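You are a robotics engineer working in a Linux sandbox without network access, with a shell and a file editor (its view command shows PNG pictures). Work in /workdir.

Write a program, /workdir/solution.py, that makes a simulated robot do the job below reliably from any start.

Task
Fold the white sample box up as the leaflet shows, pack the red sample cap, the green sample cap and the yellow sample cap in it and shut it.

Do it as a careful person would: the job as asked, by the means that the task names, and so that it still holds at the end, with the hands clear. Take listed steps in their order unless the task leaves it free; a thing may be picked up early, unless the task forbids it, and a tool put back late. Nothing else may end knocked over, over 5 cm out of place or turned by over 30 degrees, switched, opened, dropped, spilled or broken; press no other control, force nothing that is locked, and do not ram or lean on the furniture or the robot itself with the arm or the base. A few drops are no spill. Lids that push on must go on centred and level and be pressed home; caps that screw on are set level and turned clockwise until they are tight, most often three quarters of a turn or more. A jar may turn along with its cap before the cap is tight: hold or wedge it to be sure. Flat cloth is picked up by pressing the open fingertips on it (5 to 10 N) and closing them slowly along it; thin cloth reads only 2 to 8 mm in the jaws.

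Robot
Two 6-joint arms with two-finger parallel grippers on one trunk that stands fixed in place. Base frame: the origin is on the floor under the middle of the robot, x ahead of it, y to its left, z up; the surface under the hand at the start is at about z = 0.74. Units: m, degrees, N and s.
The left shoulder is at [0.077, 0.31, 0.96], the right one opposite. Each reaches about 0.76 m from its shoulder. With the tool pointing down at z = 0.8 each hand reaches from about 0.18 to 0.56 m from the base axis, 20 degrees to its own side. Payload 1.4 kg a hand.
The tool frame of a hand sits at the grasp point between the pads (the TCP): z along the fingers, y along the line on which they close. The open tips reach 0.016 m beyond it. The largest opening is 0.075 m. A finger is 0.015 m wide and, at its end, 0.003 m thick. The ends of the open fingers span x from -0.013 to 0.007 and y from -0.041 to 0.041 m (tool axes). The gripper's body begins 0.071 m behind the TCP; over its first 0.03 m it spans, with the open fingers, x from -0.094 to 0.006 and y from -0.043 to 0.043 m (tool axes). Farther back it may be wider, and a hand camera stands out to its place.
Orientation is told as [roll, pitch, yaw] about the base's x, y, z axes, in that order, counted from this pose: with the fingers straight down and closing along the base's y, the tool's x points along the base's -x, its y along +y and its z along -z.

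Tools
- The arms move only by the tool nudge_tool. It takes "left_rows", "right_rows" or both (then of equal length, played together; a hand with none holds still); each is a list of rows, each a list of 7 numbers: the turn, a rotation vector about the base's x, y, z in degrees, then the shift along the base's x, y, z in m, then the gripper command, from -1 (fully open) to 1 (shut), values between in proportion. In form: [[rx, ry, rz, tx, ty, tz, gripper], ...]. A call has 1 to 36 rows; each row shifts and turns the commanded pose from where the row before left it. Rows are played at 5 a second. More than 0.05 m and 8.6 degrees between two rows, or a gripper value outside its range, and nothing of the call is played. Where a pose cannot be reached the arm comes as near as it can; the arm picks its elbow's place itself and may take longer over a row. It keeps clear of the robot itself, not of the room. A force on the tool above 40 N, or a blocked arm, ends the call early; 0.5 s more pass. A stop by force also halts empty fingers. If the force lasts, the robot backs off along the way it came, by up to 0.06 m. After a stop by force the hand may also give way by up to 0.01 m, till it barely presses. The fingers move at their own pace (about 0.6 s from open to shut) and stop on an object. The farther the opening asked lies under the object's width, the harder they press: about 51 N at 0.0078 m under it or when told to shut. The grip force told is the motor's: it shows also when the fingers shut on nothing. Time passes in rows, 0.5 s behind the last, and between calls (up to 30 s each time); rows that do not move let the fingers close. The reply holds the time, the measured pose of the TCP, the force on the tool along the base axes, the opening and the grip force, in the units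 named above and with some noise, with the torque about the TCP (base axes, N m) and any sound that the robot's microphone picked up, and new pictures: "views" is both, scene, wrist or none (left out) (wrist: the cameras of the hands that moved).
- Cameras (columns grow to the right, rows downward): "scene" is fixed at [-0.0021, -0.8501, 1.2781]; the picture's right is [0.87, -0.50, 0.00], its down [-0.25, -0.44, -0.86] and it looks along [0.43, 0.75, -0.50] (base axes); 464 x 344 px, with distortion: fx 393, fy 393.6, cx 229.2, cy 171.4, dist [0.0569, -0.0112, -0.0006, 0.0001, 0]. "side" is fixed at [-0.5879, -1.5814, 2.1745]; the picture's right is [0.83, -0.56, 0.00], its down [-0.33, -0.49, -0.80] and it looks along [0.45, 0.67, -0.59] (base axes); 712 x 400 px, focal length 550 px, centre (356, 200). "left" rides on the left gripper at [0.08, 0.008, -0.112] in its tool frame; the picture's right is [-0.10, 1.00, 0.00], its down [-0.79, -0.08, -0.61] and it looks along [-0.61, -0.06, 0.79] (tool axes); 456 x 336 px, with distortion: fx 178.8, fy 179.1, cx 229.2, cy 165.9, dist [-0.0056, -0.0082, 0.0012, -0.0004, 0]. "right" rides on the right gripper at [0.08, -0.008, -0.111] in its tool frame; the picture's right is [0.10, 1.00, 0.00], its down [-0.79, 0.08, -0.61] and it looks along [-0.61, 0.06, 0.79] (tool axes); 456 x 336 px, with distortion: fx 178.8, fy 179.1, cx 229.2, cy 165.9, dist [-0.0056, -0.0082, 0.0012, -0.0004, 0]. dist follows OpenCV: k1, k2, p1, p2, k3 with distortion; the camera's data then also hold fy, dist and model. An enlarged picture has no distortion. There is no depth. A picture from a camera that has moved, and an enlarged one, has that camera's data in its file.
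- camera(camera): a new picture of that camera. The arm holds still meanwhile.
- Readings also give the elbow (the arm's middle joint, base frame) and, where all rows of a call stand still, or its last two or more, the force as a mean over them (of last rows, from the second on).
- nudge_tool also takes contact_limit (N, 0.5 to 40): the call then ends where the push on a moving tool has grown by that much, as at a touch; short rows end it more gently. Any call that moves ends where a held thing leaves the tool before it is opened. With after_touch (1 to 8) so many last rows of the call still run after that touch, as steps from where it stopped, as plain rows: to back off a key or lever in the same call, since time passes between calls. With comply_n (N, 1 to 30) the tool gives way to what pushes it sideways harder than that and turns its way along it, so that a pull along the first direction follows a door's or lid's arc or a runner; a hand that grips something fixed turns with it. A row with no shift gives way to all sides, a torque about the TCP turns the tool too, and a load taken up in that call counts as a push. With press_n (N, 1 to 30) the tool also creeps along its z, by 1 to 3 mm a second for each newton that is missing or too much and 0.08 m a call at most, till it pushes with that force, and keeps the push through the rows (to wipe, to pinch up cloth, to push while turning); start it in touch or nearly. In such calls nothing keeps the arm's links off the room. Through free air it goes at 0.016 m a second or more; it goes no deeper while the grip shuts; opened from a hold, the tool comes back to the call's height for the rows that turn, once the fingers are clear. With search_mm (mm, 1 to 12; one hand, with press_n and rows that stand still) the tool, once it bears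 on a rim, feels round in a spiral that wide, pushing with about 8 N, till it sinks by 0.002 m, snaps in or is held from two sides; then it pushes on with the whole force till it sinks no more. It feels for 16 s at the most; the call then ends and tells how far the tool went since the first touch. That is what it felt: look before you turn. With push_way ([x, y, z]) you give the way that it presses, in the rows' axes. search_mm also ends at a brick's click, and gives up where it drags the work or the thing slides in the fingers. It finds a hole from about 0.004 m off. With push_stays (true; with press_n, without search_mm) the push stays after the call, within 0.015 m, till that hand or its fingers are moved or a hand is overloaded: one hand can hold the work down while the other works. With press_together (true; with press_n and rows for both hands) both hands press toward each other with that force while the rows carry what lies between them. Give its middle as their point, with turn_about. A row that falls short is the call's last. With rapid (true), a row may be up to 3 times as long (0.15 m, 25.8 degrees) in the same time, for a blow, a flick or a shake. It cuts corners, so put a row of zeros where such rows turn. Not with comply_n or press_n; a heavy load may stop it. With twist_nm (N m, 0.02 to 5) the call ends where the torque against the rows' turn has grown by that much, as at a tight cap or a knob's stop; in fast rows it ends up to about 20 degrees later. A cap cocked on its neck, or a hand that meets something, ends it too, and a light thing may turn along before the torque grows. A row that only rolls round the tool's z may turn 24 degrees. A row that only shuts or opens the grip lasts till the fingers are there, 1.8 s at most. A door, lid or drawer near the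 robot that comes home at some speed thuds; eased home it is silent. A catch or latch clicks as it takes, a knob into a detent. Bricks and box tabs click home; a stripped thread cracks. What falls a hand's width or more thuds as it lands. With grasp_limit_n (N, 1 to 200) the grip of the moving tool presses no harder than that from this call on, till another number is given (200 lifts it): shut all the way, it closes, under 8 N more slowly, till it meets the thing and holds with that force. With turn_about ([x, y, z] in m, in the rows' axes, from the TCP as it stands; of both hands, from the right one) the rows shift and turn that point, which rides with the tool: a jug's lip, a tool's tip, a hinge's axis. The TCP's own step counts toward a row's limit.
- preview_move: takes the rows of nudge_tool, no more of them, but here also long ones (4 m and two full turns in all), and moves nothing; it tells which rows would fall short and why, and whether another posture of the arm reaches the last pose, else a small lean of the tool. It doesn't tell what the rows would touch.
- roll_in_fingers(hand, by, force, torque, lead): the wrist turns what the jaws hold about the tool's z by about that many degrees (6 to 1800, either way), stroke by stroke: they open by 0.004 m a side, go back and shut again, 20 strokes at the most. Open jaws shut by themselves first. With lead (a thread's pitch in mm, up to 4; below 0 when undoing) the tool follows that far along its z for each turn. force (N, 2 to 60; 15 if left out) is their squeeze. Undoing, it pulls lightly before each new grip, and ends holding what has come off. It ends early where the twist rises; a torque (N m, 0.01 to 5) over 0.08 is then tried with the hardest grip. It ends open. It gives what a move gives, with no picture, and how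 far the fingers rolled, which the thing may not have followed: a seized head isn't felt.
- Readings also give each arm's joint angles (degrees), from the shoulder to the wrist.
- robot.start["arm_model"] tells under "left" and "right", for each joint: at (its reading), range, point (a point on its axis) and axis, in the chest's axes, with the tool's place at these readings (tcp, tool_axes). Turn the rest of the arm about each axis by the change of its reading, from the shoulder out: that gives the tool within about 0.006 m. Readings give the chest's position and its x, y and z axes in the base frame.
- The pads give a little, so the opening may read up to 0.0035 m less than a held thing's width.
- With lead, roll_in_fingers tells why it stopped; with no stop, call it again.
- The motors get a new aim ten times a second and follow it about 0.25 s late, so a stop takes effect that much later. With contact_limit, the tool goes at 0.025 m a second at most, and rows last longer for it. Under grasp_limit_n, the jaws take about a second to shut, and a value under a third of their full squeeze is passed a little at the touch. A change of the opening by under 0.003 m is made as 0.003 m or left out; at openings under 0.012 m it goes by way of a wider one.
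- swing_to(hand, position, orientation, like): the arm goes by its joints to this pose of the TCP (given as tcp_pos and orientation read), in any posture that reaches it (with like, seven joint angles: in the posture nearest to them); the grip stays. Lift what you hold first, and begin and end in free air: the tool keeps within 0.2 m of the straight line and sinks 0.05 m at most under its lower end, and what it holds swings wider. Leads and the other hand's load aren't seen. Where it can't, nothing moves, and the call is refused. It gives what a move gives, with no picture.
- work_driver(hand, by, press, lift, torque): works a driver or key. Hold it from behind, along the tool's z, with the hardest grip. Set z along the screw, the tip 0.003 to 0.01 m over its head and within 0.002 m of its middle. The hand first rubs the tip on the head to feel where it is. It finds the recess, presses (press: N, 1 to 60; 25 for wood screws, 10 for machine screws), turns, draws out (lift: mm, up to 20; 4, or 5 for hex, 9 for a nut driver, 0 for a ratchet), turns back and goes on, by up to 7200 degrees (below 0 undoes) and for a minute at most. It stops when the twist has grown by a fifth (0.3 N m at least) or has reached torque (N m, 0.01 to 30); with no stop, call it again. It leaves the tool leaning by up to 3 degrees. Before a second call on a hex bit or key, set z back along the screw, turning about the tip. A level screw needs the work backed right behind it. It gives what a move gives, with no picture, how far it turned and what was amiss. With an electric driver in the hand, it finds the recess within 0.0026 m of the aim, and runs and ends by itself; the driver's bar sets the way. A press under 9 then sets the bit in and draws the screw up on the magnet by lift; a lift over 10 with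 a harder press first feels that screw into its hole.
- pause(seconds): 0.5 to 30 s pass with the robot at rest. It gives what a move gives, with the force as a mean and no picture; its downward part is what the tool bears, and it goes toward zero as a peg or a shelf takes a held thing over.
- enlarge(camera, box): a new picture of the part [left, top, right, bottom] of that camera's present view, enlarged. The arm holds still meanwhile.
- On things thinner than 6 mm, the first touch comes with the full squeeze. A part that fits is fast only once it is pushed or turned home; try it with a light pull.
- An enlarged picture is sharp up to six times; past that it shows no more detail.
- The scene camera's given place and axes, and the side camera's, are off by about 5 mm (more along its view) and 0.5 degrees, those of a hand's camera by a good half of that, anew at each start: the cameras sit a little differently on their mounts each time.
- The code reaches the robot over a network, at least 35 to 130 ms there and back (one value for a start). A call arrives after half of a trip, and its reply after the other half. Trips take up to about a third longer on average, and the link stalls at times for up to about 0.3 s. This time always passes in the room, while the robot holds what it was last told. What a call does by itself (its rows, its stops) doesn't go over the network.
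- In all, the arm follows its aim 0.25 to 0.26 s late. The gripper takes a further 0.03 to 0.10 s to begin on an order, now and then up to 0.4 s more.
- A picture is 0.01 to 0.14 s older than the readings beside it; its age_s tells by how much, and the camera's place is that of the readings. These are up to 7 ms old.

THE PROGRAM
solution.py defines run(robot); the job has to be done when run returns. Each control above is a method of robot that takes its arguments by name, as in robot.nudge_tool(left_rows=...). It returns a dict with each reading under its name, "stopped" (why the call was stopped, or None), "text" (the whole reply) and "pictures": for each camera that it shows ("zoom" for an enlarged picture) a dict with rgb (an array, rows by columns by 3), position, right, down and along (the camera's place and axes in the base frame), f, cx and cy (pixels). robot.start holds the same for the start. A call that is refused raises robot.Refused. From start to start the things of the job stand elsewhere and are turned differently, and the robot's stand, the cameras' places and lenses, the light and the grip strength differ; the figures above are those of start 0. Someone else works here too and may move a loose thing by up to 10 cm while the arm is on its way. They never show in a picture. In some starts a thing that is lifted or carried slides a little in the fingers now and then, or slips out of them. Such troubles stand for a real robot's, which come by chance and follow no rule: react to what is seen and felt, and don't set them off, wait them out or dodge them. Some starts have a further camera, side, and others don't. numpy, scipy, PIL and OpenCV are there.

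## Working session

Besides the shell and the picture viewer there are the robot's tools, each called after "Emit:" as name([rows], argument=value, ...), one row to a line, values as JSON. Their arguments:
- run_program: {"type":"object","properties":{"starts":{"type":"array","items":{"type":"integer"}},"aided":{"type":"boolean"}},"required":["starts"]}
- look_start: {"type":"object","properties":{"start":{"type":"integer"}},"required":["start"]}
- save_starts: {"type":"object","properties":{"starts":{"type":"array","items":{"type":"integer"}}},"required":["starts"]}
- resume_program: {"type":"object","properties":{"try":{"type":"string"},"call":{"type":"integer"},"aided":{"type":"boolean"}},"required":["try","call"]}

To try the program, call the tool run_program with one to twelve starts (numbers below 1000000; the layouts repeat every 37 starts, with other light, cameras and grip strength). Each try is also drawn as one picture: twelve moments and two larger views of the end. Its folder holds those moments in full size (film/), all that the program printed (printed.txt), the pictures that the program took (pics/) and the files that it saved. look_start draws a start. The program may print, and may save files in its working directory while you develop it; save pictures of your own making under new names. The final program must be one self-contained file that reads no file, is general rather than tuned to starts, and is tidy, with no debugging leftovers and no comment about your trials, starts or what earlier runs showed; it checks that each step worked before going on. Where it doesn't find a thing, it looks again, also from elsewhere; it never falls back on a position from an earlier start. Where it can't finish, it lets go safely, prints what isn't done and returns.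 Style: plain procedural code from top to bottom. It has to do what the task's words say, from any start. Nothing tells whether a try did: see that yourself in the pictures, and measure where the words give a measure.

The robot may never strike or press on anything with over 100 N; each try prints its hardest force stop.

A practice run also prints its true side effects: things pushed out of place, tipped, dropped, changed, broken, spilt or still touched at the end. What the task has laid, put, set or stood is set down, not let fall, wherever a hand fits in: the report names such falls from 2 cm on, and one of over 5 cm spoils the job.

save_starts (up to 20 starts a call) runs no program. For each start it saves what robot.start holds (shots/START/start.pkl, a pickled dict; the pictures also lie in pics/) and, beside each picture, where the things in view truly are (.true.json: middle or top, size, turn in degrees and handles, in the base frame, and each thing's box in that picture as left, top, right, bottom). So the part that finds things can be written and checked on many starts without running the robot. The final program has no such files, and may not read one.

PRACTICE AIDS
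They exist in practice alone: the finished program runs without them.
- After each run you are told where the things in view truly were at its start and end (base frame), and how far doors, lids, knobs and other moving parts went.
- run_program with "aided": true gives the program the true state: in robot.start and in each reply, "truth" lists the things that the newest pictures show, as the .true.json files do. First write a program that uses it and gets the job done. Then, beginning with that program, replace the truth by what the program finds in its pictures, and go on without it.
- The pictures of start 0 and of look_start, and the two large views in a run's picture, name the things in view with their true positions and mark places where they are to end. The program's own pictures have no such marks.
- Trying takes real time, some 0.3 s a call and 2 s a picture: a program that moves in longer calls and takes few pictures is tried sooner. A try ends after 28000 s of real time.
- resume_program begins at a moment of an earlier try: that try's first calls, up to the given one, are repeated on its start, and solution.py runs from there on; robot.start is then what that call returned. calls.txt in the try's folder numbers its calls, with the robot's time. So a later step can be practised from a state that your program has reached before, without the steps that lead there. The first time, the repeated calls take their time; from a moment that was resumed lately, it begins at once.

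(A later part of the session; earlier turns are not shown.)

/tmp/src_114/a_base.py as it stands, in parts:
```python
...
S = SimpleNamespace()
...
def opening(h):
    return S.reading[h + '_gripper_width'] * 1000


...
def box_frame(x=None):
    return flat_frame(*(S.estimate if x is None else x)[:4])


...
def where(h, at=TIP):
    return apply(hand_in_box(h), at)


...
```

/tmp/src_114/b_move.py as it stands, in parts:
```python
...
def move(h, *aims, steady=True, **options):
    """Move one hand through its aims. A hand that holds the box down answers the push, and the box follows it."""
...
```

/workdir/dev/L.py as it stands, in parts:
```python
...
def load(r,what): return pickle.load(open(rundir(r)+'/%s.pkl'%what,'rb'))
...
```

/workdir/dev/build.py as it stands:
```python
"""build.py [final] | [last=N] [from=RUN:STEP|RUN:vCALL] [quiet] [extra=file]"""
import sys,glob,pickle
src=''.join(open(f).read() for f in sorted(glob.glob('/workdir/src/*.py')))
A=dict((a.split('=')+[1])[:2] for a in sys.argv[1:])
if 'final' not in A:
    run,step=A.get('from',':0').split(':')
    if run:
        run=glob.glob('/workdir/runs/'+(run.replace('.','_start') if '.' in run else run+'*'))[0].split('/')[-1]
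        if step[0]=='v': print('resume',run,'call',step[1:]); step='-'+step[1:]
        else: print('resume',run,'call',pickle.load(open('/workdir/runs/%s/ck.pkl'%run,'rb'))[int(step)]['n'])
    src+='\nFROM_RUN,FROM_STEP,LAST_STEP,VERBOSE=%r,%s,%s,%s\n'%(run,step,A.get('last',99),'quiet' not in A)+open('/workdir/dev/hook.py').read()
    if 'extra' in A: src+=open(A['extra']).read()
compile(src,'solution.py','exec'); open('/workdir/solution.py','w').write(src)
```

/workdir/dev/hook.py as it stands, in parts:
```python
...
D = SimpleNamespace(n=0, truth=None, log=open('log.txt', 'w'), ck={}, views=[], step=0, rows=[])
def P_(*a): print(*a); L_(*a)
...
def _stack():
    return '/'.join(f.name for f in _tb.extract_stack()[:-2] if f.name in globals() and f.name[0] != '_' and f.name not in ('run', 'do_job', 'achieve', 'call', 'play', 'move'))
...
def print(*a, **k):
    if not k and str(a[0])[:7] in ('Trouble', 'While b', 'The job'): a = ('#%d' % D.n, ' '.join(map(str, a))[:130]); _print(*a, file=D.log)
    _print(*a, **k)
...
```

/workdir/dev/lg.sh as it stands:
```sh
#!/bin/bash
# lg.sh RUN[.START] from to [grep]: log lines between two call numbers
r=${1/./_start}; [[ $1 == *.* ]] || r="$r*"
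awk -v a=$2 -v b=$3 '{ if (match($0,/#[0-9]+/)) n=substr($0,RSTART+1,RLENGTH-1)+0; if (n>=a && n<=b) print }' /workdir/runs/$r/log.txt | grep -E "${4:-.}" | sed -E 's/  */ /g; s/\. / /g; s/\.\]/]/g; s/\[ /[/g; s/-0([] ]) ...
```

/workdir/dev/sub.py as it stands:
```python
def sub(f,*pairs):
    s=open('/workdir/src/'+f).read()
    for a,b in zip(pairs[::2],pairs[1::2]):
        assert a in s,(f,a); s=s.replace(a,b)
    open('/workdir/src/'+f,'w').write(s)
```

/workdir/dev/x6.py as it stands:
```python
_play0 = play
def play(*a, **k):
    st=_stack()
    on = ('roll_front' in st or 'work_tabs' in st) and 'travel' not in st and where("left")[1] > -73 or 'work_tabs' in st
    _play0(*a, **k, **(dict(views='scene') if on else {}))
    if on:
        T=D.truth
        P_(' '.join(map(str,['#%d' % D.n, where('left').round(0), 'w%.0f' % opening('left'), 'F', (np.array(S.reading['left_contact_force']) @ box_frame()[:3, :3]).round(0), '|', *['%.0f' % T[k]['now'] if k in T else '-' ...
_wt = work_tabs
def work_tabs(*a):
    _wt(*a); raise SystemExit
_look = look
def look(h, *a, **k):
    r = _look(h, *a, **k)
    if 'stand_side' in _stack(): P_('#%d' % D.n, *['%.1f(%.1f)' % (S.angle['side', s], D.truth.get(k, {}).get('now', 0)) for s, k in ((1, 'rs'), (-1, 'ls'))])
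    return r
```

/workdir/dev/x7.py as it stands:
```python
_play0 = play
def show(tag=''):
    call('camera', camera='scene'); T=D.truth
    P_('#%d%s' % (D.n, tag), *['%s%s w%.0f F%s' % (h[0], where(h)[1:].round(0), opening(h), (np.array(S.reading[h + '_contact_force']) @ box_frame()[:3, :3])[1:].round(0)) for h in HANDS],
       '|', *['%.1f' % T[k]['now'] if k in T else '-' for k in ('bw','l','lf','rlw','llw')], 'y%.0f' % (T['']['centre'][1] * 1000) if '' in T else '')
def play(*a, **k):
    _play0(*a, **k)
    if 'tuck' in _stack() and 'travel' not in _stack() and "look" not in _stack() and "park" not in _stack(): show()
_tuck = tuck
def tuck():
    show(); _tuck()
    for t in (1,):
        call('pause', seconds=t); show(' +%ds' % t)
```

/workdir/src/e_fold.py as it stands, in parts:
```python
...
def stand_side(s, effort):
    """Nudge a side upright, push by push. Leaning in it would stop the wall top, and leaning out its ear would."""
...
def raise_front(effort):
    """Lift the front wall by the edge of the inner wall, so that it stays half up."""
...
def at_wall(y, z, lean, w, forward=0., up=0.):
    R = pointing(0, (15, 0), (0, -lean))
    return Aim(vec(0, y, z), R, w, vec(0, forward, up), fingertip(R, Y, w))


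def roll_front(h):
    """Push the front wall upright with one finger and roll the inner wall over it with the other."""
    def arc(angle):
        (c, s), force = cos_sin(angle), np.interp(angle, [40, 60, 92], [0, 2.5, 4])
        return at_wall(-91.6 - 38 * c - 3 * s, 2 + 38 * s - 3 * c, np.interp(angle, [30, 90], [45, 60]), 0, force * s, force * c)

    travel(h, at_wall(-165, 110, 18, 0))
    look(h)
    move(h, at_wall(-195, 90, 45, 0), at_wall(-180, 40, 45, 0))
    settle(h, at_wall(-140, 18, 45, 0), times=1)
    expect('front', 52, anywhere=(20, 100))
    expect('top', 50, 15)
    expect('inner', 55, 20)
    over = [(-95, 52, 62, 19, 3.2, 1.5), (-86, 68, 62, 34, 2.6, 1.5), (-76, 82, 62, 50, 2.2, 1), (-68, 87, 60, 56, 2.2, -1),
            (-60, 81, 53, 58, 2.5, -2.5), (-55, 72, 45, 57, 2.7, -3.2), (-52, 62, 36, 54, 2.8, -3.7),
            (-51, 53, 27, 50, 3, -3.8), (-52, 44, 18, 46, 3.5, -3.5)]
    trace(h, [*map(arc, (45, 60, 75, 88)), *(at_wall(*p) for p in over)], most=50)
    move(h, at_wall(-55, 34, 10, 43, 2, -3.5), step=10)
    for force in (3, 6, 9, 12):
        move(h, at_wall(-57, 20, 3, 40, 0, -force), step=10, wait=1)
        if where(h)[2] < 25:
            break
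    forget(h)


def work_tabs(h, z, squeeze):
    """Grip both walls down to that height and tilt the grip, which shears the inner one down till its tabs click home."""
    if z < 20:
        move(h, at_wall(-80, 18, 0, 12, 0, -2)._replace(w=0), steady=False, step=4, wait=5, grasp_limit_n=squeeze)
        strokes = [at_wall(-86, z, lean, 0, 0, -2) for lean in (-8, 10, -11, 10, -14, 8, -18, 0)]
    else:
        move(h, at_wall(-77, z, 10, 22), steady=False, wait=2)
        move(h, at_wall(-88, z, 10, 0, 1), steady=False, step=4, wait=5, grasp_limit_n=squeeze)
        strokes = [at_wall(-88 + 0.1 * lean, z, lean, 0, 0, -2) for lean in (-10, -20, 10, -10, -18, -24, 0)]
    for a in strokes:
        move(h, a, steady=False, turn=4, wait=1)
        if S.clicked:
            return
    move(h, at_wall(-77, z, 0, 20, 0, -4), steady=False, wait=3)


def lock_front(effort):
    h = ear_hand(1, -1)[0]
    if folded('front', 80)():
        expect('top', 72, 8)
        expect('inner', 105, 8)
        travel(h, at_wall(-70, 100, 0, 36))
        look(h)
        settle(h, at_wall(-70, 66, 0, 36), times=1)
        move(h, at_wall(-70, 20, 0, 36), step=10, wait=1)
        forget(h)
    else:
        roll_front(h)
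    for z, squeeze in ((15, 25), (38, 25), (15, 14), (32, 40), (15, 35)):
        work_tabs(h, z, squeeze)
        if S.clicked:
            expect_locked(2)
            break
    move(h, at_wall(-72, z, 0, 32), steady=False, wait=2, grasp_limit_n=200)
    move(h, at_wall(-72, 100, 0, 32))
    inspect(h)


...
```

Emit:
resume_program(try="114_start18", call=316, aided=true)

```text
start 18: the program ran to its end; ended at 618 s after 71 calls; force stops 0; side effects: sample carton is still touched; sample carton front is still touched; sample carton inner is still touched; picture: runs/116_start18/film.png
truly, at the start (base frame, m): white sample box middle [0.415, -0.091, 0.741], turned 166.0 degrees; red sample cap middle [0.341, 0.253, 0.753], turned 147.0 degrees; white sample box inside top [0.415, -0.093, 0.743], turned 166.0 degrees; green sample cap middle [0.492, 0.227, 0.753], turned 130.0 degrees; yellow sample cap middle [0.651, 0.242, 0.753], turned -137.0 degrees; white sample box right side middle [0.306, -0.065, 0.741], turned to -0.0 degrees (shut 90.0, open 0.0); white sample box right back ear middle [0.279, -0.178, 0.741], turned to 0.0 degrees (shut 90.0, open 0.0); white sample box right front ear middle [0.334, 0.049, 0.741], turned to -0.0 degrees (shut 90.0, open 0.0); white sample box back wall middle [0.388, -0.205, 0.741], turned to -0.0 degrees (shut 90.0, open 0.0); white sample box front wall middle [0.442, 0.023, 0.741], turned to -0.0 degrees (shut 90.0, open 0.0); purple paste jar middle [0.335, 0.395, 0.759], turned -90.0 degrees; white sample box inner wall middle [0.456, 0.079, 0.741], turned to -0.0 degrees (shut 90.0, open 0.0); white sample box wall top middle [0.449, 0.051, 0.741], turned to -0.0 degrees (shut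 90.0, open 0.0); white sample box right lid wing middle [0.261, -0.293, 0.741], turned to 0.0 degrees (shut 90.0, open 0.0); white sample box left side middle [0.524, -0.117, 0.741], turned to 0.0 degrees (shut 90.0, open 0.0); white sample box lid middle [0.361, -0.314, 0.741], turned to 0.0 degrees (shut 90.0, open 0.0)
truly, at the end (base frame, m): white sample box middle [0.392, -0.136, 0.741], turned 177.0 degrees; red sample cap middle [0.341, 0.253, 0.753], turned 147.0 degrees; white sample box inside top [0.392, -0.138, 0.743], turned 177.0 degrees; green sample cap middle [0.492, 0.227, 0.753], turned 130.0 degrees; yellow sample cap middle [0.651, 0.242, 0.753], turned -137.0 degrees; white sample box inner wall middle [0.396, -0.051, 0.768], turned to 100.3 degrees (shut 90.0, open 0.0); white sample box front wall middle [0.397, -0.045, 0.767], turned to 90.5 degrees (shut 90.0, open 0.0); white sample box wall top middle [0.396, -0.048, 0.793], turned to 80.1 degrees (shut 90.0, open 0.0); white sample box left front ear middle [0.454, -0.05, 0.767], turned to 90.0 degrees (shut 90.0, open 0.0); white sample box right front ear middle [0.34, -0.045, 0.767], turned to 90.0 degrees (shut 90.0, open 0.0); white sample box right back ear middle [0.331, -0.22, 0.767], turned to 93.1 degrees (shut 90.0, open 0.0); white sample box left back ear middle [0.446, -0.229, 0.767], turned to 85.2 degrees (shut 90.0, open 0.0); white sample box back wall middle [0.387, -0.253, 0.741], turned to 0.0 degrees (shut 90.0, open 0.0); white sample box right side middle [0.306, -0.132, 0.767], turned to 90.3 degrees (shut 90.0, open 0.0); white sample box left side middle [0.479, -0.14, 0.767], turned to 90.3 degrees (shut 90.0, open 0.0); white sample box lid middle [0.382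, -0.365, 0.742], turned to -0.0 degrees (shut 90.0, open 0.0)
truly, parts that move: white sample box right side turns from 90 (shut) to 0 (open) degrees: -0 at the start, -0 to 160.9 on the way, 90.3 at the end; white sample box right back ear turns from 90 (shut) to 0 (open) degrees: 0 at the start, -78.2 to 172 on the way, 93.1 at the end; white sample box right front ear turns from 90 (shut) to 0 (open) degrees: -0 at the start, -78.2 to 172 on the way, 90 at the end; white sample box back wall turns from 90 (shut) to 0 (open) degrees: -0 at the start, -0 to -0 on the way, 0 at the end; white sample box front wall turns from 90 (shut) to 0 (open) degrees: -0 at the start, -0.1 to 90.8 on the way, 90.5 at the end; white sample box inner wall turns from 90 (shut) to 0 (open) degrees: -0 at the start, -0.5 to 110.1 on the way, 100.3 at the end; white sample box wall top turns from 90 (shut) to 0 (open) degrees: -0 at the start, -0.1 to 97.7 on the way, 80.1 at the end; white sample box right lid wing turns from 90 (shut) to 0 (open) degrees: 0 at the start, 0 to 0 on the way, 0 at the end
#319 73.8(73.8) 77.9(76.9)
#325 80.8(81.1) 78.0(76.9)
#330 86.3(86.9) 78.0(76.9)
#335 89.5(90.1) 78.0(76.9)
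#338 89.5(90.1) 77.6(76.9)
#344 89.6(90.1) 85.3(85.6)
#349 89.6(90.1) 89.6(89.7)
#378 [ 1 -69 46] w50 F [ 0 -2 2] | 91 56 32 90 90 98 98 
#379 [ 0 -68 42] w46 F [-1 -1 4] | 91 68 33 90 90 98 98 
#380 [ -1 -70 34] w43 F [ 1 -2 4] | 91 82 33 90 90 97 97 
#381 [ -4 -74 22] w39 F [1 0 4] | 91 98 36 90 90 93 93 
#382 [ -2 -82 21] w21 F [ 2 -2 3] | 90 97 62 90 90 91 91 
#383 [ -2 -81 22] w22 F [ 1 -5 4] | 91 94 65 90 90 92 92 
#384 [ -3 -85 23] w14 F [ 0 -0 6] | 89 77 92 90 90 90 90 
#385 [ -2 -88 24] w12 F [ 2 -5 4] | 90 70 110 90 90 90 90 
#386 [ -4 -87 23] w12 F [ 0 -0 6] | 90 67 109 90 90 90 90 
#387 [ -3 -89 22] w13 F [ 0 -3 5] | 90 80 100 90 90 90 90 click
calls 387 clock 617.5
```

```bash
cd /workdir; cat dev/x6.py > dev/x7.py; cat >> dev/x7.py <<'EOF'
def do_job():
    for s in (1, -1): stand_side(s, 0)
    raise_front(0); lock_front(0)
EOF
python3 dev/build.py from=114.20:12 quiet extra=dev/x7.py
```

```text
resume 114_start20 call 363
```

Emit:
resume_program(try="114_start20", call=363, aided=true)

```text
start 20: the program ran to its end; ended at 751 s after 91 calls; force stops 0; side effects: sample carton is still touched; sample carton inner is still touched; picture: runs/117_start20/film.png
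truly, at the start (base frame, m): white sample box middle [0.46, -0.249, 0.741], turned -141.0 degrees; red sample cap middle [0.368, 0.049, 0.753], turned 155.0 degrees; white sample box inside top [0.461, -0.25, 0.743], turned -141.0 degrees; green sample cap middle [0.586, 0.139, 0.753], turned 54.0 degrees; yellow sample cap middle [0.554, 0.035, 0.753], turned 117.0 degrees; white sample box right side middle [0.372, -0.319, 0.741], turned to 0.0 degrees (shut 90.0, open 0.0); white sample box right front ear middle [0.299, -0.227, 0.741], turned to -0.0 degrees (shut 90.0, open 0.0); white sample box front wall middle [0.386, -0.158, 0.741], turned to -0.0 degrees (shut 90.0, open 0.0); white sample box wall top middle [0.368, -0.135, 0.741], turned to -0.0 degrees (shut 90.0, open 0.0); white paste jar middle [0.335, 0.465, 0.759], turned -90.0 degrees; white sample box inner wall middle [0.351, -0.113, 0.741], turned to 0.0 degrees (shut 90.0, open 0.0); purple paste jar middle [0.335, 0.295, 0.759], turned -90.0 degrees; white sample box right back ear middle [0.445, -0.41, 0.741], turned to 0.0 degrees (shut 90.0, open 0.0); white sample box back wall middle [0.533, -0.341, 0.741], turned to -0.0 degrees (shut 90.0, open 0.0); white sample box left side middle [0.547, -0.179, 0.741], turned to 0.0 degrees (shut 90.0, open 0.0); white sample box left front ear middle [0.474, -0.087, 0.741], turned to -0.0 degrees (shut 90.0, open 0.0)
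truly, at the end (base frame, m): white sample box middle [0.412, -0.118, 0.741], turned -180.0 degrees; red sample cap middle [0.367, 0.166, 0.753], turned -119.0 degrees; white sample box inside top [0.412, -0.12, 0.743], turned -180.0 degrees; green sample cap middle [0.586, 0.139, 0.753], turned 54.0 degrees; yellow sample cap middle [0.499, 0.168, 0.753], turned 79.0 degrees; white sample box front wall middle [0.411, -0.027, 0.767], turned to 89.7 degrees (shut 90.0, open 0.0); white sample box inner wall middle [0.411, -0.034, 0.769], turned to 104.2 degrees (shut 90.0, open 0.0); white sample box wall top middle [0.411, -0.03, 0.793], turned to 74.7 degrees (shut 90.0, open 0.0); white sample box right front ear middle [0.354, -0.03, 0.767], turned to 89.6 degrees (shut 90.0, open 0.0); white sample box left front ear middle [0.468, -0.029, 0.767], turned to 89.6 degrees (shut 90.0, open 0.0); white sample box right back ear middle [0.355, -0.205, 0.767], turned to 93.6 degrees (shut 90.0, open 0.0); white sample box left back ear middle [0.471, -0.208, 0.767], turned to 85.3 degrees (shut 90.0, open 0.0); white sample box back wall middle [0.413, -0.236, 0.741], turned to 0.0 degrees (shut 90.0, open 0.0); white sample box right side middle [0.326, -0.119, 0.767], turned to 90.2 degrees (shut 90.0, open 0.0); white sample box left side middle [0.498, -0.118, 0.767], turned to 90.3 degrees (shut 90.0, open 0.0); white sample box lid middle [0.414, -0.348, 0.741], turned to -0.0 degrees (shut 90.0, open 0.0)
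truly, parts that move: white sample box right side turns from 90 (shut) to 0 (open) degrees: 0 at the start, 0 to 161.1 on the way, 90.2 at the end; white sample box right front ear turns from 90 (shut) to 0 (open) degrees: -0 at the start, -78.7 to 172 on the way, 89.6 at the end; white sample box front wall turns from 90 (shut) to 0 (open) degrees: -0 at the start, -0.1 to 90.6 on the way, 89.7 at the end; white sample box wall top turns from 90 (shut) to 0 (open) degrees: -0 at the start, -0 to 97.6 on the way, 74.7 at the end; white sample box inner wall turns from 90 (shut) to 0 (open) degrees: 0 at the start, 0 to 111.8 on the way, 104.2 at the end; white sample box right back ear turns from 90 (shut) to 0 (open) degrees: 0 at the start, -78.6 to 172 on the way, 93.6 at the end; white sample box back wall turns from 90 (shut) to 0 (open) degrees: -0 at the start, -0 to 0.1 on the way, 0 at the end; white sample box left side turns from 90 (shut) to 0 (open) degrees: 0 at the start, 0 to 160.9 on the way, 90.3 at the end
#366 91.6(91.9) 91.8(91.9)
#372 91.3(91.5) 92.0(91.9)
#377 90.8(91.2) 92.1(91.9)
#382 90.1(90.3) 92.3(91.9)
#385 90.1(90.3) 92.4(91.9)
#391 90.0(90.3) 92.7(91.1)
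#396 90.1(90.3) 92.0(90.3)
#401 90.1(90.3) 90.8(89.5)
#406 90.2(90.3) 91.0(89.6)
#411 90.1(90.3) 90.8(89.5)
#441 [ -0 -66 43] w46 F [ 0 -3 3] | 91 70 28 90 88 92 93 
#442 [ -1 -71 34] w43 F [ 1 -1 3] | 91 86 29 90 89 92 93 
#443 [ -3 -72 25] w40 F [-0 1 4] | 91 98 32 90 90 92 93 
#444 [ -2 -81 23] w20 F [ 1 -0 3] | 90 97 62 90 90 91 91 
#445 [ -1 -80 24] w21 F [ 1 -4 6] | 91 94 65 90 90 92 92 
#446 [ -3 -84 24] w13 F [-1 1 6] | 89 73 99 90 90 90 90 
#447 [ -1 -84 25] w13 F [ 2 -6 5] | 91 69 106 90 90 91 91 
#448 [ -4 -85 25] w12 F [-1 2 5] | 90 61 112 90 90 90 90 
#449 [ -2 -86 24] w11 F [ 1 -4 4] | 90 72 108 90 90 90 90 
#450 [ -4 -85 24] w13 F [-1 3 6] | 90 61 112 90 90 90 90 
#452 [ -2 -86 23] w11 F [ 2 -4 6] | 90 73 107 90 90 90 90 
#453 [ -4 -85 22] w11 F [-1 2 6] | 90 70 109 90 90 90 90 
#454 [ 5 -89 8] w20 F [-0 2 0] | 90 75 104 90 90 90 90 
calls 454 clock 750.6
```

```bash
cd /workdir; python3 - <<'EOF'
s=open('src/e_fold.py').read()
i=s.index('def work_tabs(h, z, squeeze):'); j=s.index('def lock_front(effort):')
new='''def work_tabs(h, z, squeeze, leans):
    """Grip both walls down to that height and tilt the grip, which shears the inner one down till its tabs click home."""
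    move(h, at_wall(-78, z, leans[0], 20, 0, -2), steady=False, step=8, wait=2)
    move(h, at_wall(-84, z, leans[0], 0, 0, -2), steady=False, step=4, wait=5, grasp_limit_n=squeeze)
    for lean in leans[1:]:
        if not S.clicked:
            move(h, at_wall(-86, z, lean, 0, 0, -2), steady=False, turn=4, wait=1)


'''
s=s[:i]+new+s[j:]
s=s.replace('''    for z, squeeze in ((15, 25), (38, 25), (15, 14), (32, 40), (15, 35)):
        work_tabs(h, z, squeeze)
''','''    for z, squeeze, *leans in ((15, 25, 0, 10, -12), (12, 25, 10, -12), (12, 14, 10, -12), (12, 40, 10, -12), (34, 25, 10, -14)):
        work_tabs(h, z, squeeze, leans)
''')
open('src/e_fold.py','w').write(s)
EOF
cat > dev/x7.py <<'EOF'
_play0 = play
def play(*a, **k):
    st=_stack()
    on = 'work_tabs' in st
    _play0(*a, **k, **(dict(views='scene') if on else {}))
    if on:
        T=D.truth
        P_(' '.join(map(str,['#%d' % D.n, where('left').round(0), 'w%.0f' % opening('left'), 'F', (np.array(S.reading['left_contact_force']) @ box_frame()[:3, :3]).round(0), '|', *['%.0f' % T[k]['now'] if k in T else '-' for k in ('fw','wt','iw','rs','ls')], 'click' * S.clicked])).replace('. ',' ').replace('.]',']').replace('  ',' ').replace('  ',' '))
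def do_job():
    lock_front(0)
EOF
dev/lg.sh 117.20 412 430 SEE
```

```text
#414 SEE l look/look/glance ok 230/0.89 box 400,-121,180 (412,-118,180) rs=90 ls=91 rfe=92 rbe=95 lfe=92(82) lbe=86 wt=0(4) iw=16(11)
#423 SEE l inspect/look/look/glance ok 287/0.94 box 400,-120,180 (412,-118,180) rs=90 ls=90(87) rfe=92 rbe=95 lfe=92(89) lbe=86 fw=41 wt=3(6) iw=16(13
#426 SEE l roll_front/look/look/glance ok 266/0.93 box 400,-120,181 (412,-118,180) rs=90 ls=90(87) rfe=92 rbe=95 lfe=92(89) lbe=86 fw=41 wt=2(6) iw=16
```

```bash
cd /workdir; python3 dev/build.py from=117.20:v423 quiet extra=dev/x7.py
```

```text
resume 117_start20 call 423
```

Emit:
resume_program(try="117_start20", call=423, aided=true)

```text
start 20: the program ran to its end; ended at 770 s after 41 calls; force stops 1, the hardest at 40 N; side effects: none; picture: runs/118_start20/film.png
truly, at the start (base frame, m): white sample box middle [0.46, -0.249, 0.741], turned -141.0 degrees; red sample cap middle [0.368, 0.049, 0.753], turned 155.0 degrees; white sample box inside top [0.461, -0.25, 0.743], turned -141.0 degrees; green sample cap middle [0.586, 0.139, 0.753], turned 54.0 degrees; yellow sample cap middle [0.554, 0.035, 0.753], turned 117.0 degrees; white sample box right side middle [0.372, -0.319, 0.741], turned to 0.0 degrees (shut 90.0, open 0.0); white sample box right front ear middle [0.299, -0.227, 0.741], turned to -0.0 degrees (shut 90.0, open 0.0); white sample box front wall middle [0.386, -0.158, 0.741], turned to -0.0 degrees (shut 90.0, open 0.0); white sample box wall top middle [0.368, -0.135, 0.741], turned to -0.0 degrees (shut 90.0, open 0.0); white paste jar middle [0.335, 0.465, 0.759], turned -90.0 degrees; white sample box inner wall middle [0.351, -0.113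, 0.741], turned to 0.0 degrees (shut 90.0, open 0.0); purple paste jar middle [0.335, 0.295, 0.759], turned -90.0 degrees; white sample box right back ear middle [0.445, -0.41, 0.741], turned to 0.0 degrees (shut 90.0, open 0.0); white sample box back wall middle [0.533, -0.341, 0.741], turned to -0.0 degrees (shut 90.0, open 0.0); white sample box left side middle [0.547, -0.179, 0.741], turned to 0.0 degrees (shut 90.0, open 0.0); white sample box left front ear middle [0.474, -0.087, 0.741], turned to -0.0 degrees (shut 90.0, open 0.0)
truly, at the end (base frame, m): white sample box middle [0.414, -0.12, 0.742], turned 180.0 degrees; red sample cap middle [0.367, 0.166, 0.753], turned -119.0 degrees; white sample box inside top [0.414, -0.122, 0.743], turned 180.0 degrees; green sample cap middle [0.586, 0.139, 0.753], turned 54.0 degrees; yellow sample cap middle [0.499, 0.168, 0.753], turned 79.0 degrees; white sample box wall top middle [0.414, -0.032, 0.793], turned to 82.3 degrees (shut 90.0, open 0.0); white sample box inner wall middle [0.414, -0.036, 0.768], turned to 96.8 degrees (shut 90.0, open 0.0); white sample box front wall middle [0.414, -0.028, 0.767], turned to 89.5 degrees (shut 90.0, open 0.0); white sample box right front ear middle [0.357, -0.032, 0.767], turned to 89.6 degrees (shut 90.0, open 0.0); white sample box left front ear middle [0.472, -0.032, 0.767], turned to 89.6 degrees (shut 90.0, open 0.0); white sample box right side middle [0.328, -0.12, 0.767], turned to 90.0 degrees (shut 90.0, open 0.0); white sample box left side middle [0.501, -0.121, 0.767], turned to 90.1 degrees (shut 90.0, open 0.0); white sample box left back ear middle [0.472, -0.211, 0.767], turned to 85.2 degrees (shut 90.0, open 0.0); white sample box right back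 ear middle [0.356, -0.207, 0.767], turned to 93.6 degrees (shut 90.0, open 0.0); white sample box back wall middle [0.414, -0.238, 0.742], turned to 0.1 degrees (shut 90.0, open 0.0); white sample box lid middle [0.413, -0.35, 0.742], turned to -0.1 degrees (shut 90.0, open 0.0)
truly, parts that move: white sample box right side turns from 90 (shut) to 0 (open) degrees: 0 at the start, 0 to 91.9 on the way, 90 at the end; white sample box right front ear turns from 90 (shut) to 0 (open) degrees: -0 at the start, -0 to 93.9 on the way, 89.6 at the end; white sample box front wall turns from 90 (shut) to 0 (open) degrees: -0 at the start, -0 to 90.6 on the way, 89.5 at the end; white sample box wall top turns from 90 (shut) to 0 (open) degrees: -0 at the start, -0 to 97.7 on the way, 82.3 at the end; white sample box inner wall turns from 90 (shut) to 0 (open) degrees: 0 at the start, 0 to 106.3 on the way, 96.8 at the end; white sample box right back ear turns from 90 (shut) to 0 (open) degrees: 0 at the start, 0 to 93.6 on the way, 93.6 at the end; white sample box back wall turns from 90 (shut) to 0 (open) degrees: -0 at the start, -0 to 3.3 on the way, 0.1 at the end; white sample box left side turns from 90 (shut) to 0 (open) degrees: 0 at the start, 0 to 91.9 on the way, 90.1 at the end
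#444 [ -3 -80 23] w21 F [ 1 -1 4] | 90 97 60 90 90 
#445 [ -2 -79 23] w20 F [ 0 -2 5] | 90 97 61 90 90 
#446 [ -3 -82 24] w17 F [ 0 -1 6] | 89 92 69 90 90 
#447 [ -1 -81 27] w19 F [ 1 -4 5] | 91 86 75 90 90 
#448 [ 0 -81 8] w22 F [-0 1 1] | 89 88 75 90 90 
#449 [ 0 -80 8] w21 F [ 0 -0 -1] | 89 87 76 90 90 
#450 [ 2 -84 13] w16 F [ 4 -5 1] | 91 70 104 90 90 
#451 [ -0 -82 6] w20 F [-1 2 -1] | 89 74 94 90 90 
#452 [ -0 -82 6] w17 F [-1 2 0] | 89 75 96 90 90 
#453 [ 2 -85 9] w16 F [ 0 -2 0] | 90 69 106 90 90 
#454 [ 0 -82 6] w20 F [-0 2 -0] | 89 72 96 90 90 
#455 [ 0 -83 6] w16 F [-2 4 0] | 89 73 99 90 90 
#456 [ 1 -85 17] w10 F [ 3 -6 2] | 90 76 104 90 90 
#457 [ 7 -87 22] w20 F [-0 2 -1] | 90 78 101 90 90 
#458 [ 8 -85 23] w13 F [-1 3 0] | 90 79 100 90 90 
#459 [ 10 -86 27] w11 F [ 1 -3 -1] | 90 83 98 90 90 click
#460 The job is not finished: stopped in row 2 (right hand): the force on the tool passed its limit at 40 N (the readings are from afte
calls 464 clock 770.0
```

```bash
cd /workdir; W=220 dev/lg.sh 118.20 443 464 | grep -v " lag" | grep -E "REACH|STOP|#45[5-9]|#46"; echo; W=220 dev/lg.sh 114.21 438 450 | grep -v " lag"; cat dev/g1.py | head -40
```

```text
 #455 lock_front/work_tabs l [0 -83 6] w16 F[-2 4 0]
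#455 [0 -83 6] w16 F [-2 4 0] | 89 73 99 90 90 
 #456 lock_front/work_tabs l [1 -85 17] w10 F[3 -6 2]
#456 [1 -85 17] w10 F [3 -6 2] | 90 76 104 90 90 
 #457 lock_front/work_tabs l [7 -87 22] w20 F[0 2 -1]
#457 [7 -87 22] w20 F [0 2 -1] | 90 78 101 90 90 
 #458 lock_front/work_tabs l [8 -85 23] w13 F[-1 3 0]
#458 [8 -85 23] w13 F [-1 3 0] | 90 79 100 90 90 
#459 HEARD lock_front/work_tabs click, click
 #459 lock_front/work_tabs l [10 -86 27] w11 F[1 -3 -1]
#459 [10 -86 27] w11 F [1 -3 -1] | 90 83 98 90 90 click
#460 STOP lock_front stopped in row 2 (right hand): the force on the tool passed its limit at 40 N (the reading
 #460 lock_front l [8 -85 28] w32 F[1 -1 0]
#460 The job is not finished: stopped in row 2 (right hand): the force on the tool passed its limit at 40 N (the readings are from afte
 #461 back_off l [8 -85 28] w32 F[0 0 0]
 #462 back_off l [9 -86 83] w32 F[-1 0 0]
 #463 back_off r [-16 10 39] w0 F[-1 0 0]
 #464 back_off r [-15 10 135] w0 F[0 0 0]

 #438 lock_front/roll_front/trace l [-1 -68 42] w46 F[-1 -3 3] r [1 33 -1] w0 F[-1 1 15]
 #439 lock_front/roll_front l [-2 -70 37] w43 F[2 -2 4] r [2 34 -2] w0 F[0 1 15]
 #440 lock_front/roll_front l [-2 -74 19] w40 F[0 0 3] r [1 34 -1] w0 F[0 0 17]
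 #441 lock_front/work_tabs l [-2 -83 18] w21 F[1 0 1]
 #442 lock_front/work_tabs l [0 -82 19] w22 F[1 -5 2]
 #443 lock_front/work_tabs l [-1 -87 20] w13 F[0 1 4]
 #444 lock_front/work_tabs l [-1 -88 18] w13 F[1 -2 3]
 #445 lock_front/work_tabs l [-2 -87 18] w12 F[-1 4 4]
#446 HEARD lock_front/work_tabs click, click
 #446 lock_front/work_tabs l [-1 -87 22] w13 F[0 -4 2]
#447 STOP lock_front stopped in row 2 (right hand): the force on the tool passed its limit at 40 N (the reading
 #447 lock_front l [-2 -86 20] w32 F[1 -1 1]
#447 Trouble before the tabs are locked: stopped in row 2 (right hand): the force on the tool passed its limit at 40 N (the readings ar
 #448 recover/back_off l [-2 -86 20] w32 F[-1 0 -1]
 #449 recover/back_off l [-1 -87 86] w32 F[1 0 0]
 #450 recover/back_off r [-16 12 36] w0 F[-1 0 -1]
exec(open('/workdir/dev/L.py').read())
R={r[0]:r for r in load('096.13','rows')}; V=load('096.13','views'); v=[v for v in V if v['n']<=660][-1]; restore(v['S'],v['reading'])
for n in (668,670,672,673):
    s=R[n][7]; print(n,arm_gap(inverse('left',s['left'][0])[0],75,inverse('right',s['right'][0])[0],0))
S.bias={h:np.zeros(6) for h in HANDS}
def aim(angle, along, tilt, forward=0., down=0.,w=75):
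    R = pointing(0, (8, 0), (0, min(180 - angle - tilt, 8)))
    return Aim(on_lid(angle, along, -2), R, w, forward * across(angle + 180) - down * Z, fingertip(R, Y, w))
for F in (4,5.5,7):
  for lean in (8,25,35,45):
    b=Aim(vec(0, 96.5, 44), pointing(0, (0, lean)), F=-F * Y); qr=inverse('right',command('right',b)[0])[0]
    print(F,lean,in_reach('right',b),[arm_gap(inverse('left',command('left',aim(a,95,20,F,1.5))[0])[0],75,qr,0) for a in (157,170)])
b=aim(157,95,20,5.5,1.5); T=inv(box_frame())@command('left',b)[0]; print(apply(T,b.at)-b.P,rotvec(T[:3,:3]@b.R.T))
b=Aim(vec(0, 96.5, 44), pointing(0, (0, 35)), F=-5.5 * Y); T=inv(box_frame())@command('right',b)[0]; print(apply(T,b.at)-b.P,rotvec(T[:3,:3]@b.R.T))
```

```bash
cd /workdir; python3 - <<'EOF'
import pickle,numpy as np
np.set_printoptions(suppress=True,precision=1,linewidth=200)
for run,ns in (('118_start20',(440,458,459,460,461)),('114_start21',(440,445,446,447,448))):
    R={r[0]:r for r in pickle.load(open('/workdir/runs/%s/rows.pkl'%run,'rb'))}
    for n in ns:
        r=R[n][4]
        print(n,round(r['clock'],1),np.array(r['right_tcp_pos'])*1000,r['right_orientation'],r['right_contact_force'],r['right_ft_torque'],r['right_joint angles'],'L',r['left_joint angles'])
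    print(R[ns[3]][4]['stopped']); print({k:(np.array(v).round(3).tolist() if 'rows' in k else v) for k,v in R[ns[3]][3].items()})
EOF
```

```text
440 725.8 [ 409.9 -150.7  756.5] [20.8, -0.4, -0.7] [-0.7, -1.7, 17.2] [0.02, -0.03, -0.06] [12.9, 44.0, 0.0, 100.3, 30.2, 69.9, 14.4] L [39.1, 37.9, 0.0, 100.9, 7.8, 80.9, 41.5]
458 759.3 [ 411.5 -153.5  756.6] [20.3, -1.0, -0.7] [0.5, 0.8, 16.3] [0.06, 0.0, -0.01] [12.7, 43.8, 0.0, 100.5, 29.9, 70.5, 14.2] L [43.1, 44.7, 0.0, 88.1, 25.7, 93.0, 39.3]
459 761.9 [ 411.5 -153.6  757.8] [20.3, -1.0, -0.7] [0.3, -1.3, 17.3] [0.03, -0.04, -0.03] [12.7, 43.6, 0.0, 100.5, 30.0, 70.5, 14.2] L [47.8, 59.3, 0.0, 58.2, 56.6, 105.6, 43.2]
460 762.8 [ 412.1 -149.9  762.6] [21.6, -0.7, -1.1] [0.4, -0.2, -0.3] [0.02, 0.01, -0.03] [12.6, 43.2, 0.0, 100.2, 30.6, 69.2, 14.7] L [47.6, 58.6, 0.0, 59.1, 55.4, 105.3, 42.8]
461 764.3 [ 413.  -152.   761.3] [20.8, -1.0, -1.2] [0.0, 0.6, -0.3] [0.0, 0.04, 0.0] [12.6, 43.3, 0.0, 100.2, 30.4, 70.0, 14.7] L [47.7, 58.6, 0.0, 59.1, 55.4, 105.3, 42.7]
stopped in row 2 (right hand): the force on the tool passed its limit at 40 N (the readings are from after the stop); the commanded pose is now the measured one
{'left_rows': [[-6.943, -0.332, -0.242, 0.002, 0.003, 0.004, 0.147], [-6.943, -0.332, -0.242, 0.002, 0.003, 0.004, 0.147], [0.0, -0.0, -0.0, 0.0, 0.0, 0.0, 0.147], [0.0, 0.0, -0.0, 0.0, 0.0, 0.0, 0.147]], 'grasp_limit_n': 200}
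440 680.6 [ 410.4 -159.1  756.7] [21.5, -3.2, -1.4] [0.0, 0.3, 16.5] [0.03, 0.05, -0.02] [11.6, 41.7, 0.0, 104.5, 25.6, 69.8, 13.9] L [45.4, 51.7, 0.0, 75.5, 36.0, 97.6, 43.7]
445 690.2 [ 410.5 -159.1  756.8] [21.5, -3.2, -1.4] [0.3, -0.3, 16.7] [0.0, 0.05, -0.02] [11.6, 41.7, 0.0, 104.5, 25.6, 69.8, 13.9] L [43.2, 46.8, 0.0, 86.0, 26.2, 94.2, 41.2]
446 692.7 [ 410.3 -159.3  758. ] [21.4, -3.3, -1.4] [0.6, -1.0, 16.9] [0.05, 0.07, 0.04] [11.6, 41.4, 0.0, 104.6, 25.7, 69.9, 13.9] L [48.0, 65.0, 0.0, 49.1, 62.6, 107.1, 46.0]
447 693.5 [ 410.8 -155.9  762.6] [22.8, -3.1, -1.8] [-0.2, -0.9, -0.4] [0.04, 0.01, -0.01] [11.5, 41.0, 0.0, 104.4, 26.1, 68.6, 14.3] L [47.8, 64.1, 0.0, 51.4, 60.2, 106.6, 45.9]
448 694.9 [ 411.6 -158.2  761.6] [22.0, -3.3, -1.8] [0.1, -0.8, -0.1] [0.01, 0.03, 0.04] [11.6, 41.0, 0.0, 104.4, 26.0, 69.4, 14.3] L [47.8, 64.0, 0.0, 51.4, 60.2, 106.6, 45.8]
stopped in row 2 (right hand): the force on the tool passed its limit at 40 N (the readings are from after the stop); the commanded pose is now the measured one
{'left_rows': [[-7.004, -0.482, -0.21, 0.002, 0.002, 0.004, 0.147], [-7.004, -0.482, -0.21, 0.002, 0.002, 0.004, 0.147], [0.0, 0.0, -0.0, 0.0, 0.0, 0.0, 0.147], [0.0, 0.0, -0.0, 0.0, 0.0, 0.0, 0.147]], 'grasp_limit_n': 200}
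```

```bash
cd /workdir; python3 - <<'EOF'
s=open('src/e_fold.py').read()
i=s.index('def work_tabs(h, z, squeeze, leans):'); j=s.index('def lock_front(effort):')
new='''def work_tabs(h, z, squeeze, leans):
    """Grip both walls down to that height and tilt the grip, which shears the inner one down till its tabs click home."""
    move(h, at_wall(-86, z, leans[0], 0), steady=False, step=4, wait=5, grasp_limit_n=squeeze)
    for lean in leans[1:]:
        if not S.clicked:
            move(h, at_wall(-86, z, lean, 0, 0, -2), steady=False, turn=4, wait=1)
    move(h, at_wall(-78, 28, 10, 20), steady=False, turn=5, wait=2)


'''
s=s[:i]+new+s[j:]
s=s.replace('''((15, 25, 0, 10, -12), (12, 25, 10, -12), (12, 14, 10, -12), (12, 40, 10, -12), (34, 25, 10, -14)):''','''((15, 25, 0, -8, 10, -12), (28, 25, 10, -13), (28, 14, 10, -13), (24, 40, 10, -13, 12, -13),
                               (34, 25, 10, -13), (28, 25, 10, -13)):''')
s=s.replace("move(h, at_wall(-72, z, 0, 32), steady=False, wait=2, grasp_limit_n=200)","move(h, at_wall(-72, 28, 0, 32), steady=False, wait=1, grasp_limit_n=200)")
s=s.replace("89.7","89.4") if False else s
open('src/e_fold.py','w').write(s)
EOF
cat >> dev/x7.py <<'EOF'
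EOF
python3 dev/build.py from=117.20:v423 quiet extra=dev/x7.py
```

```text
resume 117_start20 call 423
```

Emit:
resume_program(try="117_start20", call=423, aided=true)

```text
start 20: the program ran to its end; ended at 783 s after 47 calls; force stops 0; side effects: none; picture: runs/119_start20/film.png
truly, at the start (base frame, m): white sample box middle [0.46, -0.249, 0.741], turned -141.0 degrees; red sample cap middle [0.368, 0.049, 0.753], turned 155.0 degrees; white sample box inside top [0.461, -0.25, 0.743], turned -141.0 degrees; green sample cap middle [0.586, 0.139, 0.753], turned 54.0 degrees; yellow sample cap middle [0.554, 0.035, 0.753], turned 117.0 degrees; white sample box right side middle [0.372, -0.319, 0.741], turned to 0.0 degrees (shut 90.0, open 0.0); white sample box right front ear middle [0.299, -0.227, 0.741], turned to -0.0 degrees (shut 90.0, open 0.0); white sample box front wall middle [0.386, -0.158, 0.741], turned to -0.0 degrees (shut 90.0, open 0.0); white sample box wall top middle [0.368, -0.135, 0.741], turned to -0.0 degrees (shut 90.0, open 0.0); white paste jar middle [0.335, 0.465, 0.759], turned -90.0 degrees; white sample box inner wall middle [0.351, -0.113, 0.741], turned to 0.0 degrees (shut 90.0, open 0.0); purple paste jar middle [0.335, 0.295, 0.759], turned -90.0 degrees; white sample box right back ear middle [0.445, -0.41, 0.741], turned to 0.0 degrees (shut 90.0, open 0.0); white sample box back wall middle [0.533, -0.341, 0.741], turned to -0.0 degrees (shut 90.0, open 0.0); white sample box left side middle [0.547, -0.179, 0.741], turned to 0.0 degrees (shut 90.0, open 0.0); white sample box left front ear middle [0.474, -0.087, 0.741], turned to -0.0 degrees (shut 90.0, open 0.0)
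truly, at the end (base frame, m): white sample box middle [0.413, -0.119, 0.742], turned -180.0 degrees; red sample cap middle [0.367, 0.166, 0.753], turned -119.0 degrees; white sample box inside top [0.413, -0.12, 0.743], turned -180.0 degrees; green sample cap middle [0.586, 0.139, 0.753], turned 54.0 degrees; yellow sample cap middle [0.499, 0.168, 0.753], turned 79.0 degrees; white sample box wall top middle [0.412, -0.03, 0.793], turned to 79.9 degrees (shut 90.0, open 0.0); white sample box inner wall middle [0.412, -0.034, 0.769], turned to 99.1 degrees (shut 90.0, open 0.0); white sample box front wall middle [0.412, -0.027, 0.767], turned to 89.5 degrees (shut 90.0, open 0.0); white sample box right front ear middle [0.355, -0.03, 0.767], turned to 89.6 degrees (shut 90.0, open 0.0); white sample box left front ear middle [0.469, -0.03, 0.767], turned to 89.6 degrees (shut 90.0, open 0.0); white sample box right back ear middle [0.355, -0.205, 0.767], turned to 93.6 degrees (shut 90.0, open 0.0); white sample box left back ear middle [0.471, -0.209, 0.767], turned to 85.3 degrees (shut 90.0, open 0.0); white sample box right side middle [0.326, -0.119, 0.767], turned to 89.9 degrees (shut 90.0, open 0.0); white sample box left side middle [0.499, -0.118, 0.767], turned to 89.9 degrees (shut 90.0, open 0.0); white sample box back wall middle [0.413, -0.236, 0.742], turned to 0.0 degrees (shut 90.0, open 0.0); white sample box lid middle [0.414, -0.348, 0.742], turned to -0.0 degrees (shut 90.0, open 0.0)
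truly, parts that move: white sample box right side turns from 90 (shut) to 0 (open) degrees: 0 at the start, 0 to 90.3 on the way, 89.9 at the end; white sample box right front ear turns from 90 (shut) to 0 (open) degrees: -0 at the start, -0 to 92.2 on the way, 89.6 at the end; white sample box front wall turns from 90 (shut) to 0 (open) degrees: -0 at the start, -0 to 90.6 on the way, 89.5 at the end; white sample box wall top turns from 90 (shut) to 0 (open) degrees: -0 at the start, -0 to 97.6 on the way, 79.9 at the end; white sample box inner wall turns from 90 (shut) to 0 (open) degrees: 0 at the start, 0 to 121.1 on the way, 99.1 at the end; white sample box right back ear turns from 90 (shut) to 0 (open) degrees: 0 at the start, 0 to 93.6 on the way, 93.6 at the end; white sample box back wall turns from 90 (shut) to 0 (open) degrees: -0 at the start, -0 to 0.7 on the way, 0 at the end; white sample box left side turns from 90 (shut) to 0 (open) degrees: 0 at the start, 0 to 90.4 on the way, 89.9 at the end
#444 [ -3 -80 24] w19 F [ 1 -1 2] | 90 97 62 90 90 
#445 [ -1 -79 24] w20 F [ 1 -5 5] | 91 93 66 90 90 
#446 [ -3 -84 25] w13 F [-0 0 6] | 89 74 98 90 90 
#447 [ -2 -83 25] w14 F [ 3 -4 5] | 91 70 103 90 90 
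#448 [ -3 -82 23] w20 F [-1 3 -1] | 88 77 84 90 90 
#449 [ -3 -83 23] w15 F [-1 2 -1] | 89 79 89 90 90 
#450 [ -1 -82 27] w16 F [-0 -4 -1] | 91 73 96 90 90 
#451 [ -3 -82 28] w18 F [-1 1 0] | 88 77 83 90 90 
#452 [ -3 -83 27] w14 F [-2 2 0] | 89 78 90 90 90 
#453 [ -1 -83 30] w16 F [-0 -1 1] | 90 74 94 90 90 
#454 [ -3 -82 28] w20 F [-1 0 -0] | 88 76 80 90 90 
#455 [ -3 -84 28] w14 F [-2 2 1] | 89 78 90 90 90 
#456 [ -1 -82 30] w15 F [ 1 -5 4] | 91 74 95 90 90 
#457 [ -3 -84 31] w12 F [-1 4 3] | 90 48 121 90 90 
#458 [ -1 -86 30] w11 F [ 1 -4 3] | 90 78 102 90 90 
#459 [ -0 -87 25] w20 F [-1 1 -1] | 90 77 102 90 90 
#460 [ -0 -85 27] w14 F [-1 4 -2] | 90 78 101 90 90 
#461 [ 3 -86 29] w11 F [ 0 -4 -1] | 90 81 100 90 90 click
#462 [ -0 -87 26] w20 F [-1 0 -0] | 90 80 99 90 90 click
The box is folded, packed and shut.
calls 470 clock 783.0
```

```bash
cd /workdir; python3 - <<'EOF'
exec(open('/workdir/dev/sub.py').read())
sub('e_fold.py','''((15, 25, 0, -8, 10, -12), (28, 25, 10, -13), (28, 14, 10, -13), (24, 40, 10, -13, 12, -13),
                               (34, 25, 10, -13), (28, 25, 10, -13)):''','''((15, 35, 0, -8, 10, -12, 10, -13), (22, 35, 10, -13), (20, 40, 10, -13, 12, -13), (22, 20, 10, -13),
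                               (32, 25, 10, -13), (22, 35, 10, -13)):''',
"if where(h)[2] < 25:","if where(h)[2] < 20:","for force in (3, 6, 9, 12):","for force in (3, 5, 7, 9, 12):",
"at_wall(-78, 28, 10, 20), steady=False, turn=5","at_wall(-78, 20, 10, 20), steady=False, turn=5",
"at_wall(-72, 28, 0, 32)","at_wall(-72, 24, 0, 32)")
EOF
python3 dev/build.py from=117.20:v423 quiet extra=dev/x7.py
```

```text
resume 117_start20 call 423
```

Emit:
resume_program(try="117_start20", call=423, aided=true)

```text
start 20: the program ran to its end; ended at 755 s after 34 calls; force stops 0; side effects: none; picture: runs/120_start20/film.png
truly, at the start (base frame, m): white sample box middle [0.46, -0.249, 0.741], turned -141.0 degrees; red sample cap middle [0.368, 0.049, 0.753], turned 155.0 degrees; white sample box inside top [0.461, -0.25, 0.743], turned -141.0 degrees; green sample cap middle [0.586, 0.139, 0.753], turned 54.0 degrees; yellow sample cap middle [0.554, 0.035, 0.753], turned 117.0 degrees; white sample box right side middle [0.372, -0.319, 0.741], turned to 0.0 degrees (shut 90.0, open 0.0); white sample box right front ear middle [0.299, -0.227, 0.741], turned to -0.0 degrees (shut 90.0, open 0.0); white sample box front wall middle [0.386, -0.158, 0.741], turned to -0.0 degrees (shut 90.0, open 0.0); white sample box wall top middle [0.368, -0.135, 0.741], turned to -0.0 degrees (shut 90.0, open 0.0); white paste jar middle [0.335, 0.465, 0.759], turned -90.0 degrees; white sample box inner wall middle [0.351, -0.113, 0.741], turned to 0.0 degrees (shut 90.0, open 0.0); purple paste jar middle [0.335, 0.295, 0.759], turned -90.0 degrees; white sample box right back ear middle [0.445, -0.41, 0.741], turned to 0.0 degrees (shut 90.0,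 open 0.0); white sample box back wall middle [0.533, -0.341, 0.741], turned to -0.0 degrees (shut 90.0, open 0.0); white sample box left side middle [0.547, -0.179, 0.741], turned to 0.0 degrees (shut 90.0, open 0.0); white sample box left front ear middle [0.474, -0.087, 0.741], turned to -0.0 degrees (shut 90.0, open 0.0)
truly, at the end (base frame, m): white sample box middle [0.412, -0.118, 0.742], turned -180.0 degrees; red sample cap middle [0.367, 0.166, 0.753], turned -119.0 degrees; white sample box inside top [0.412, -0.12, 0.743], turned -180.0 degrees; green sample cap middle [0.586, 0.139, 0.753], turned 54.0 degrees; yellow sample cap middle [0.499, 0.168, 0.753], turned 79.0 degrees; white sample box wall top middle [0.412, -0.03, 0.793], turned to 79.7 degrees (shut 90.0, open 0.0); white sample box inner wall middle [0.412, -0.034, 0.769], turned to 99.4 degrees (shut 90.0, open 0.0); white sample box front wall middle [0.412, -0.027, 0.767], turned to 89.5 degrees (shut 90.0, open 0.0); white sample box right front ear middle [0.355, -0.03, 0.767], turned to 89.6 degrees (shut 90.0, open 0.0); white sample box left front ear middle [0.469, -0.03, 0.767], turned to 89.6 degrees (shut 90.0, open 0.0); white sample box right back ear middle [0.355, -0.205, 0.767], turned to 93.6 degrees (shut 90.0, open 0.0); white sample box left back ear middle [0.471, -0.209, 0.767], turned to 85.3 degrees (shut 90.0, open 0.0); white sample box right side middle [0.326, -0.119, 0.767], turned to 90.2 degrees (shut 90.0, open 0.0); white sample box left side middle [0.499, -0.118, 0.767], turned to 90.3 degrees (shut 90.0, open 0.0); white sample box back wall middle [0.413, -0.236, 0.742], turned to 0.0 degrees (shut 90.0, open 0.0); white sample box lid middle [0.414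, -0.348, 0.741], turned to -0.0 degrees (shut 90.0, open 0.0)
truly, parts that move: white sample box right side turns from 90 (shut) to 0 (open) degrees: 0 at the start, 0 to 90.3 on the way, 90.2 at the end; white sample box right front ear turns from 90 (shut) to 0 (open) degrees: -0 at the start, -0 to 92.3 on the way, 89.6 at the end; white sample box front wall turns from 90 (shut) to 0 (open) degrees: -0 at the start, -0 to 90.6 on the way, 89.5 at the end; white sample box wall top turns from 90 (shut) to 0 (open) degrees: -0 at the start, -0 to 98 on the way, 79.7 at the end; white sample box inner wall turns from 90 (shut) to 0 (open) degrees: 0 at the start, 0 to 106.9 on the way, 99.4 at the end; white sample box right back ear turns from 90 (shut) to 0 (open) degrees: 0 at the start, 0 to 93.6 on the way, 93.6 at the end; white sample box back wall turns from 90 (shut) to 0 (open) degrees: -0 at the start, -0 to 0.2 on the way, 0 at the end; white sample box left side turns from 90 (shut) to 0 (open) degrees: 0 at the start, 0 to 90.4 on the way, 90.3 at the end
#445 [ -2 -80 18] w21 F [ 0 -2 -0] | 89 96 64 90 90 
#446 [ -1 -79 19] w22 F [ 0 -5 3] | 91 89 72 90 90 
#447 [ -3 -84 19] w12 F [-2 4 4] | 90 69 107 90 90 
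#448 [ -2 -86 19] w12 F [ 0 -4 2] | 90 80 101 90 90 click
#449 [ 2 -86 16] w20 F [ 0 1 -1] | 90 80 99 90 90 click
The box is folded, packed and shut.
calls 457 clock 754.8
```

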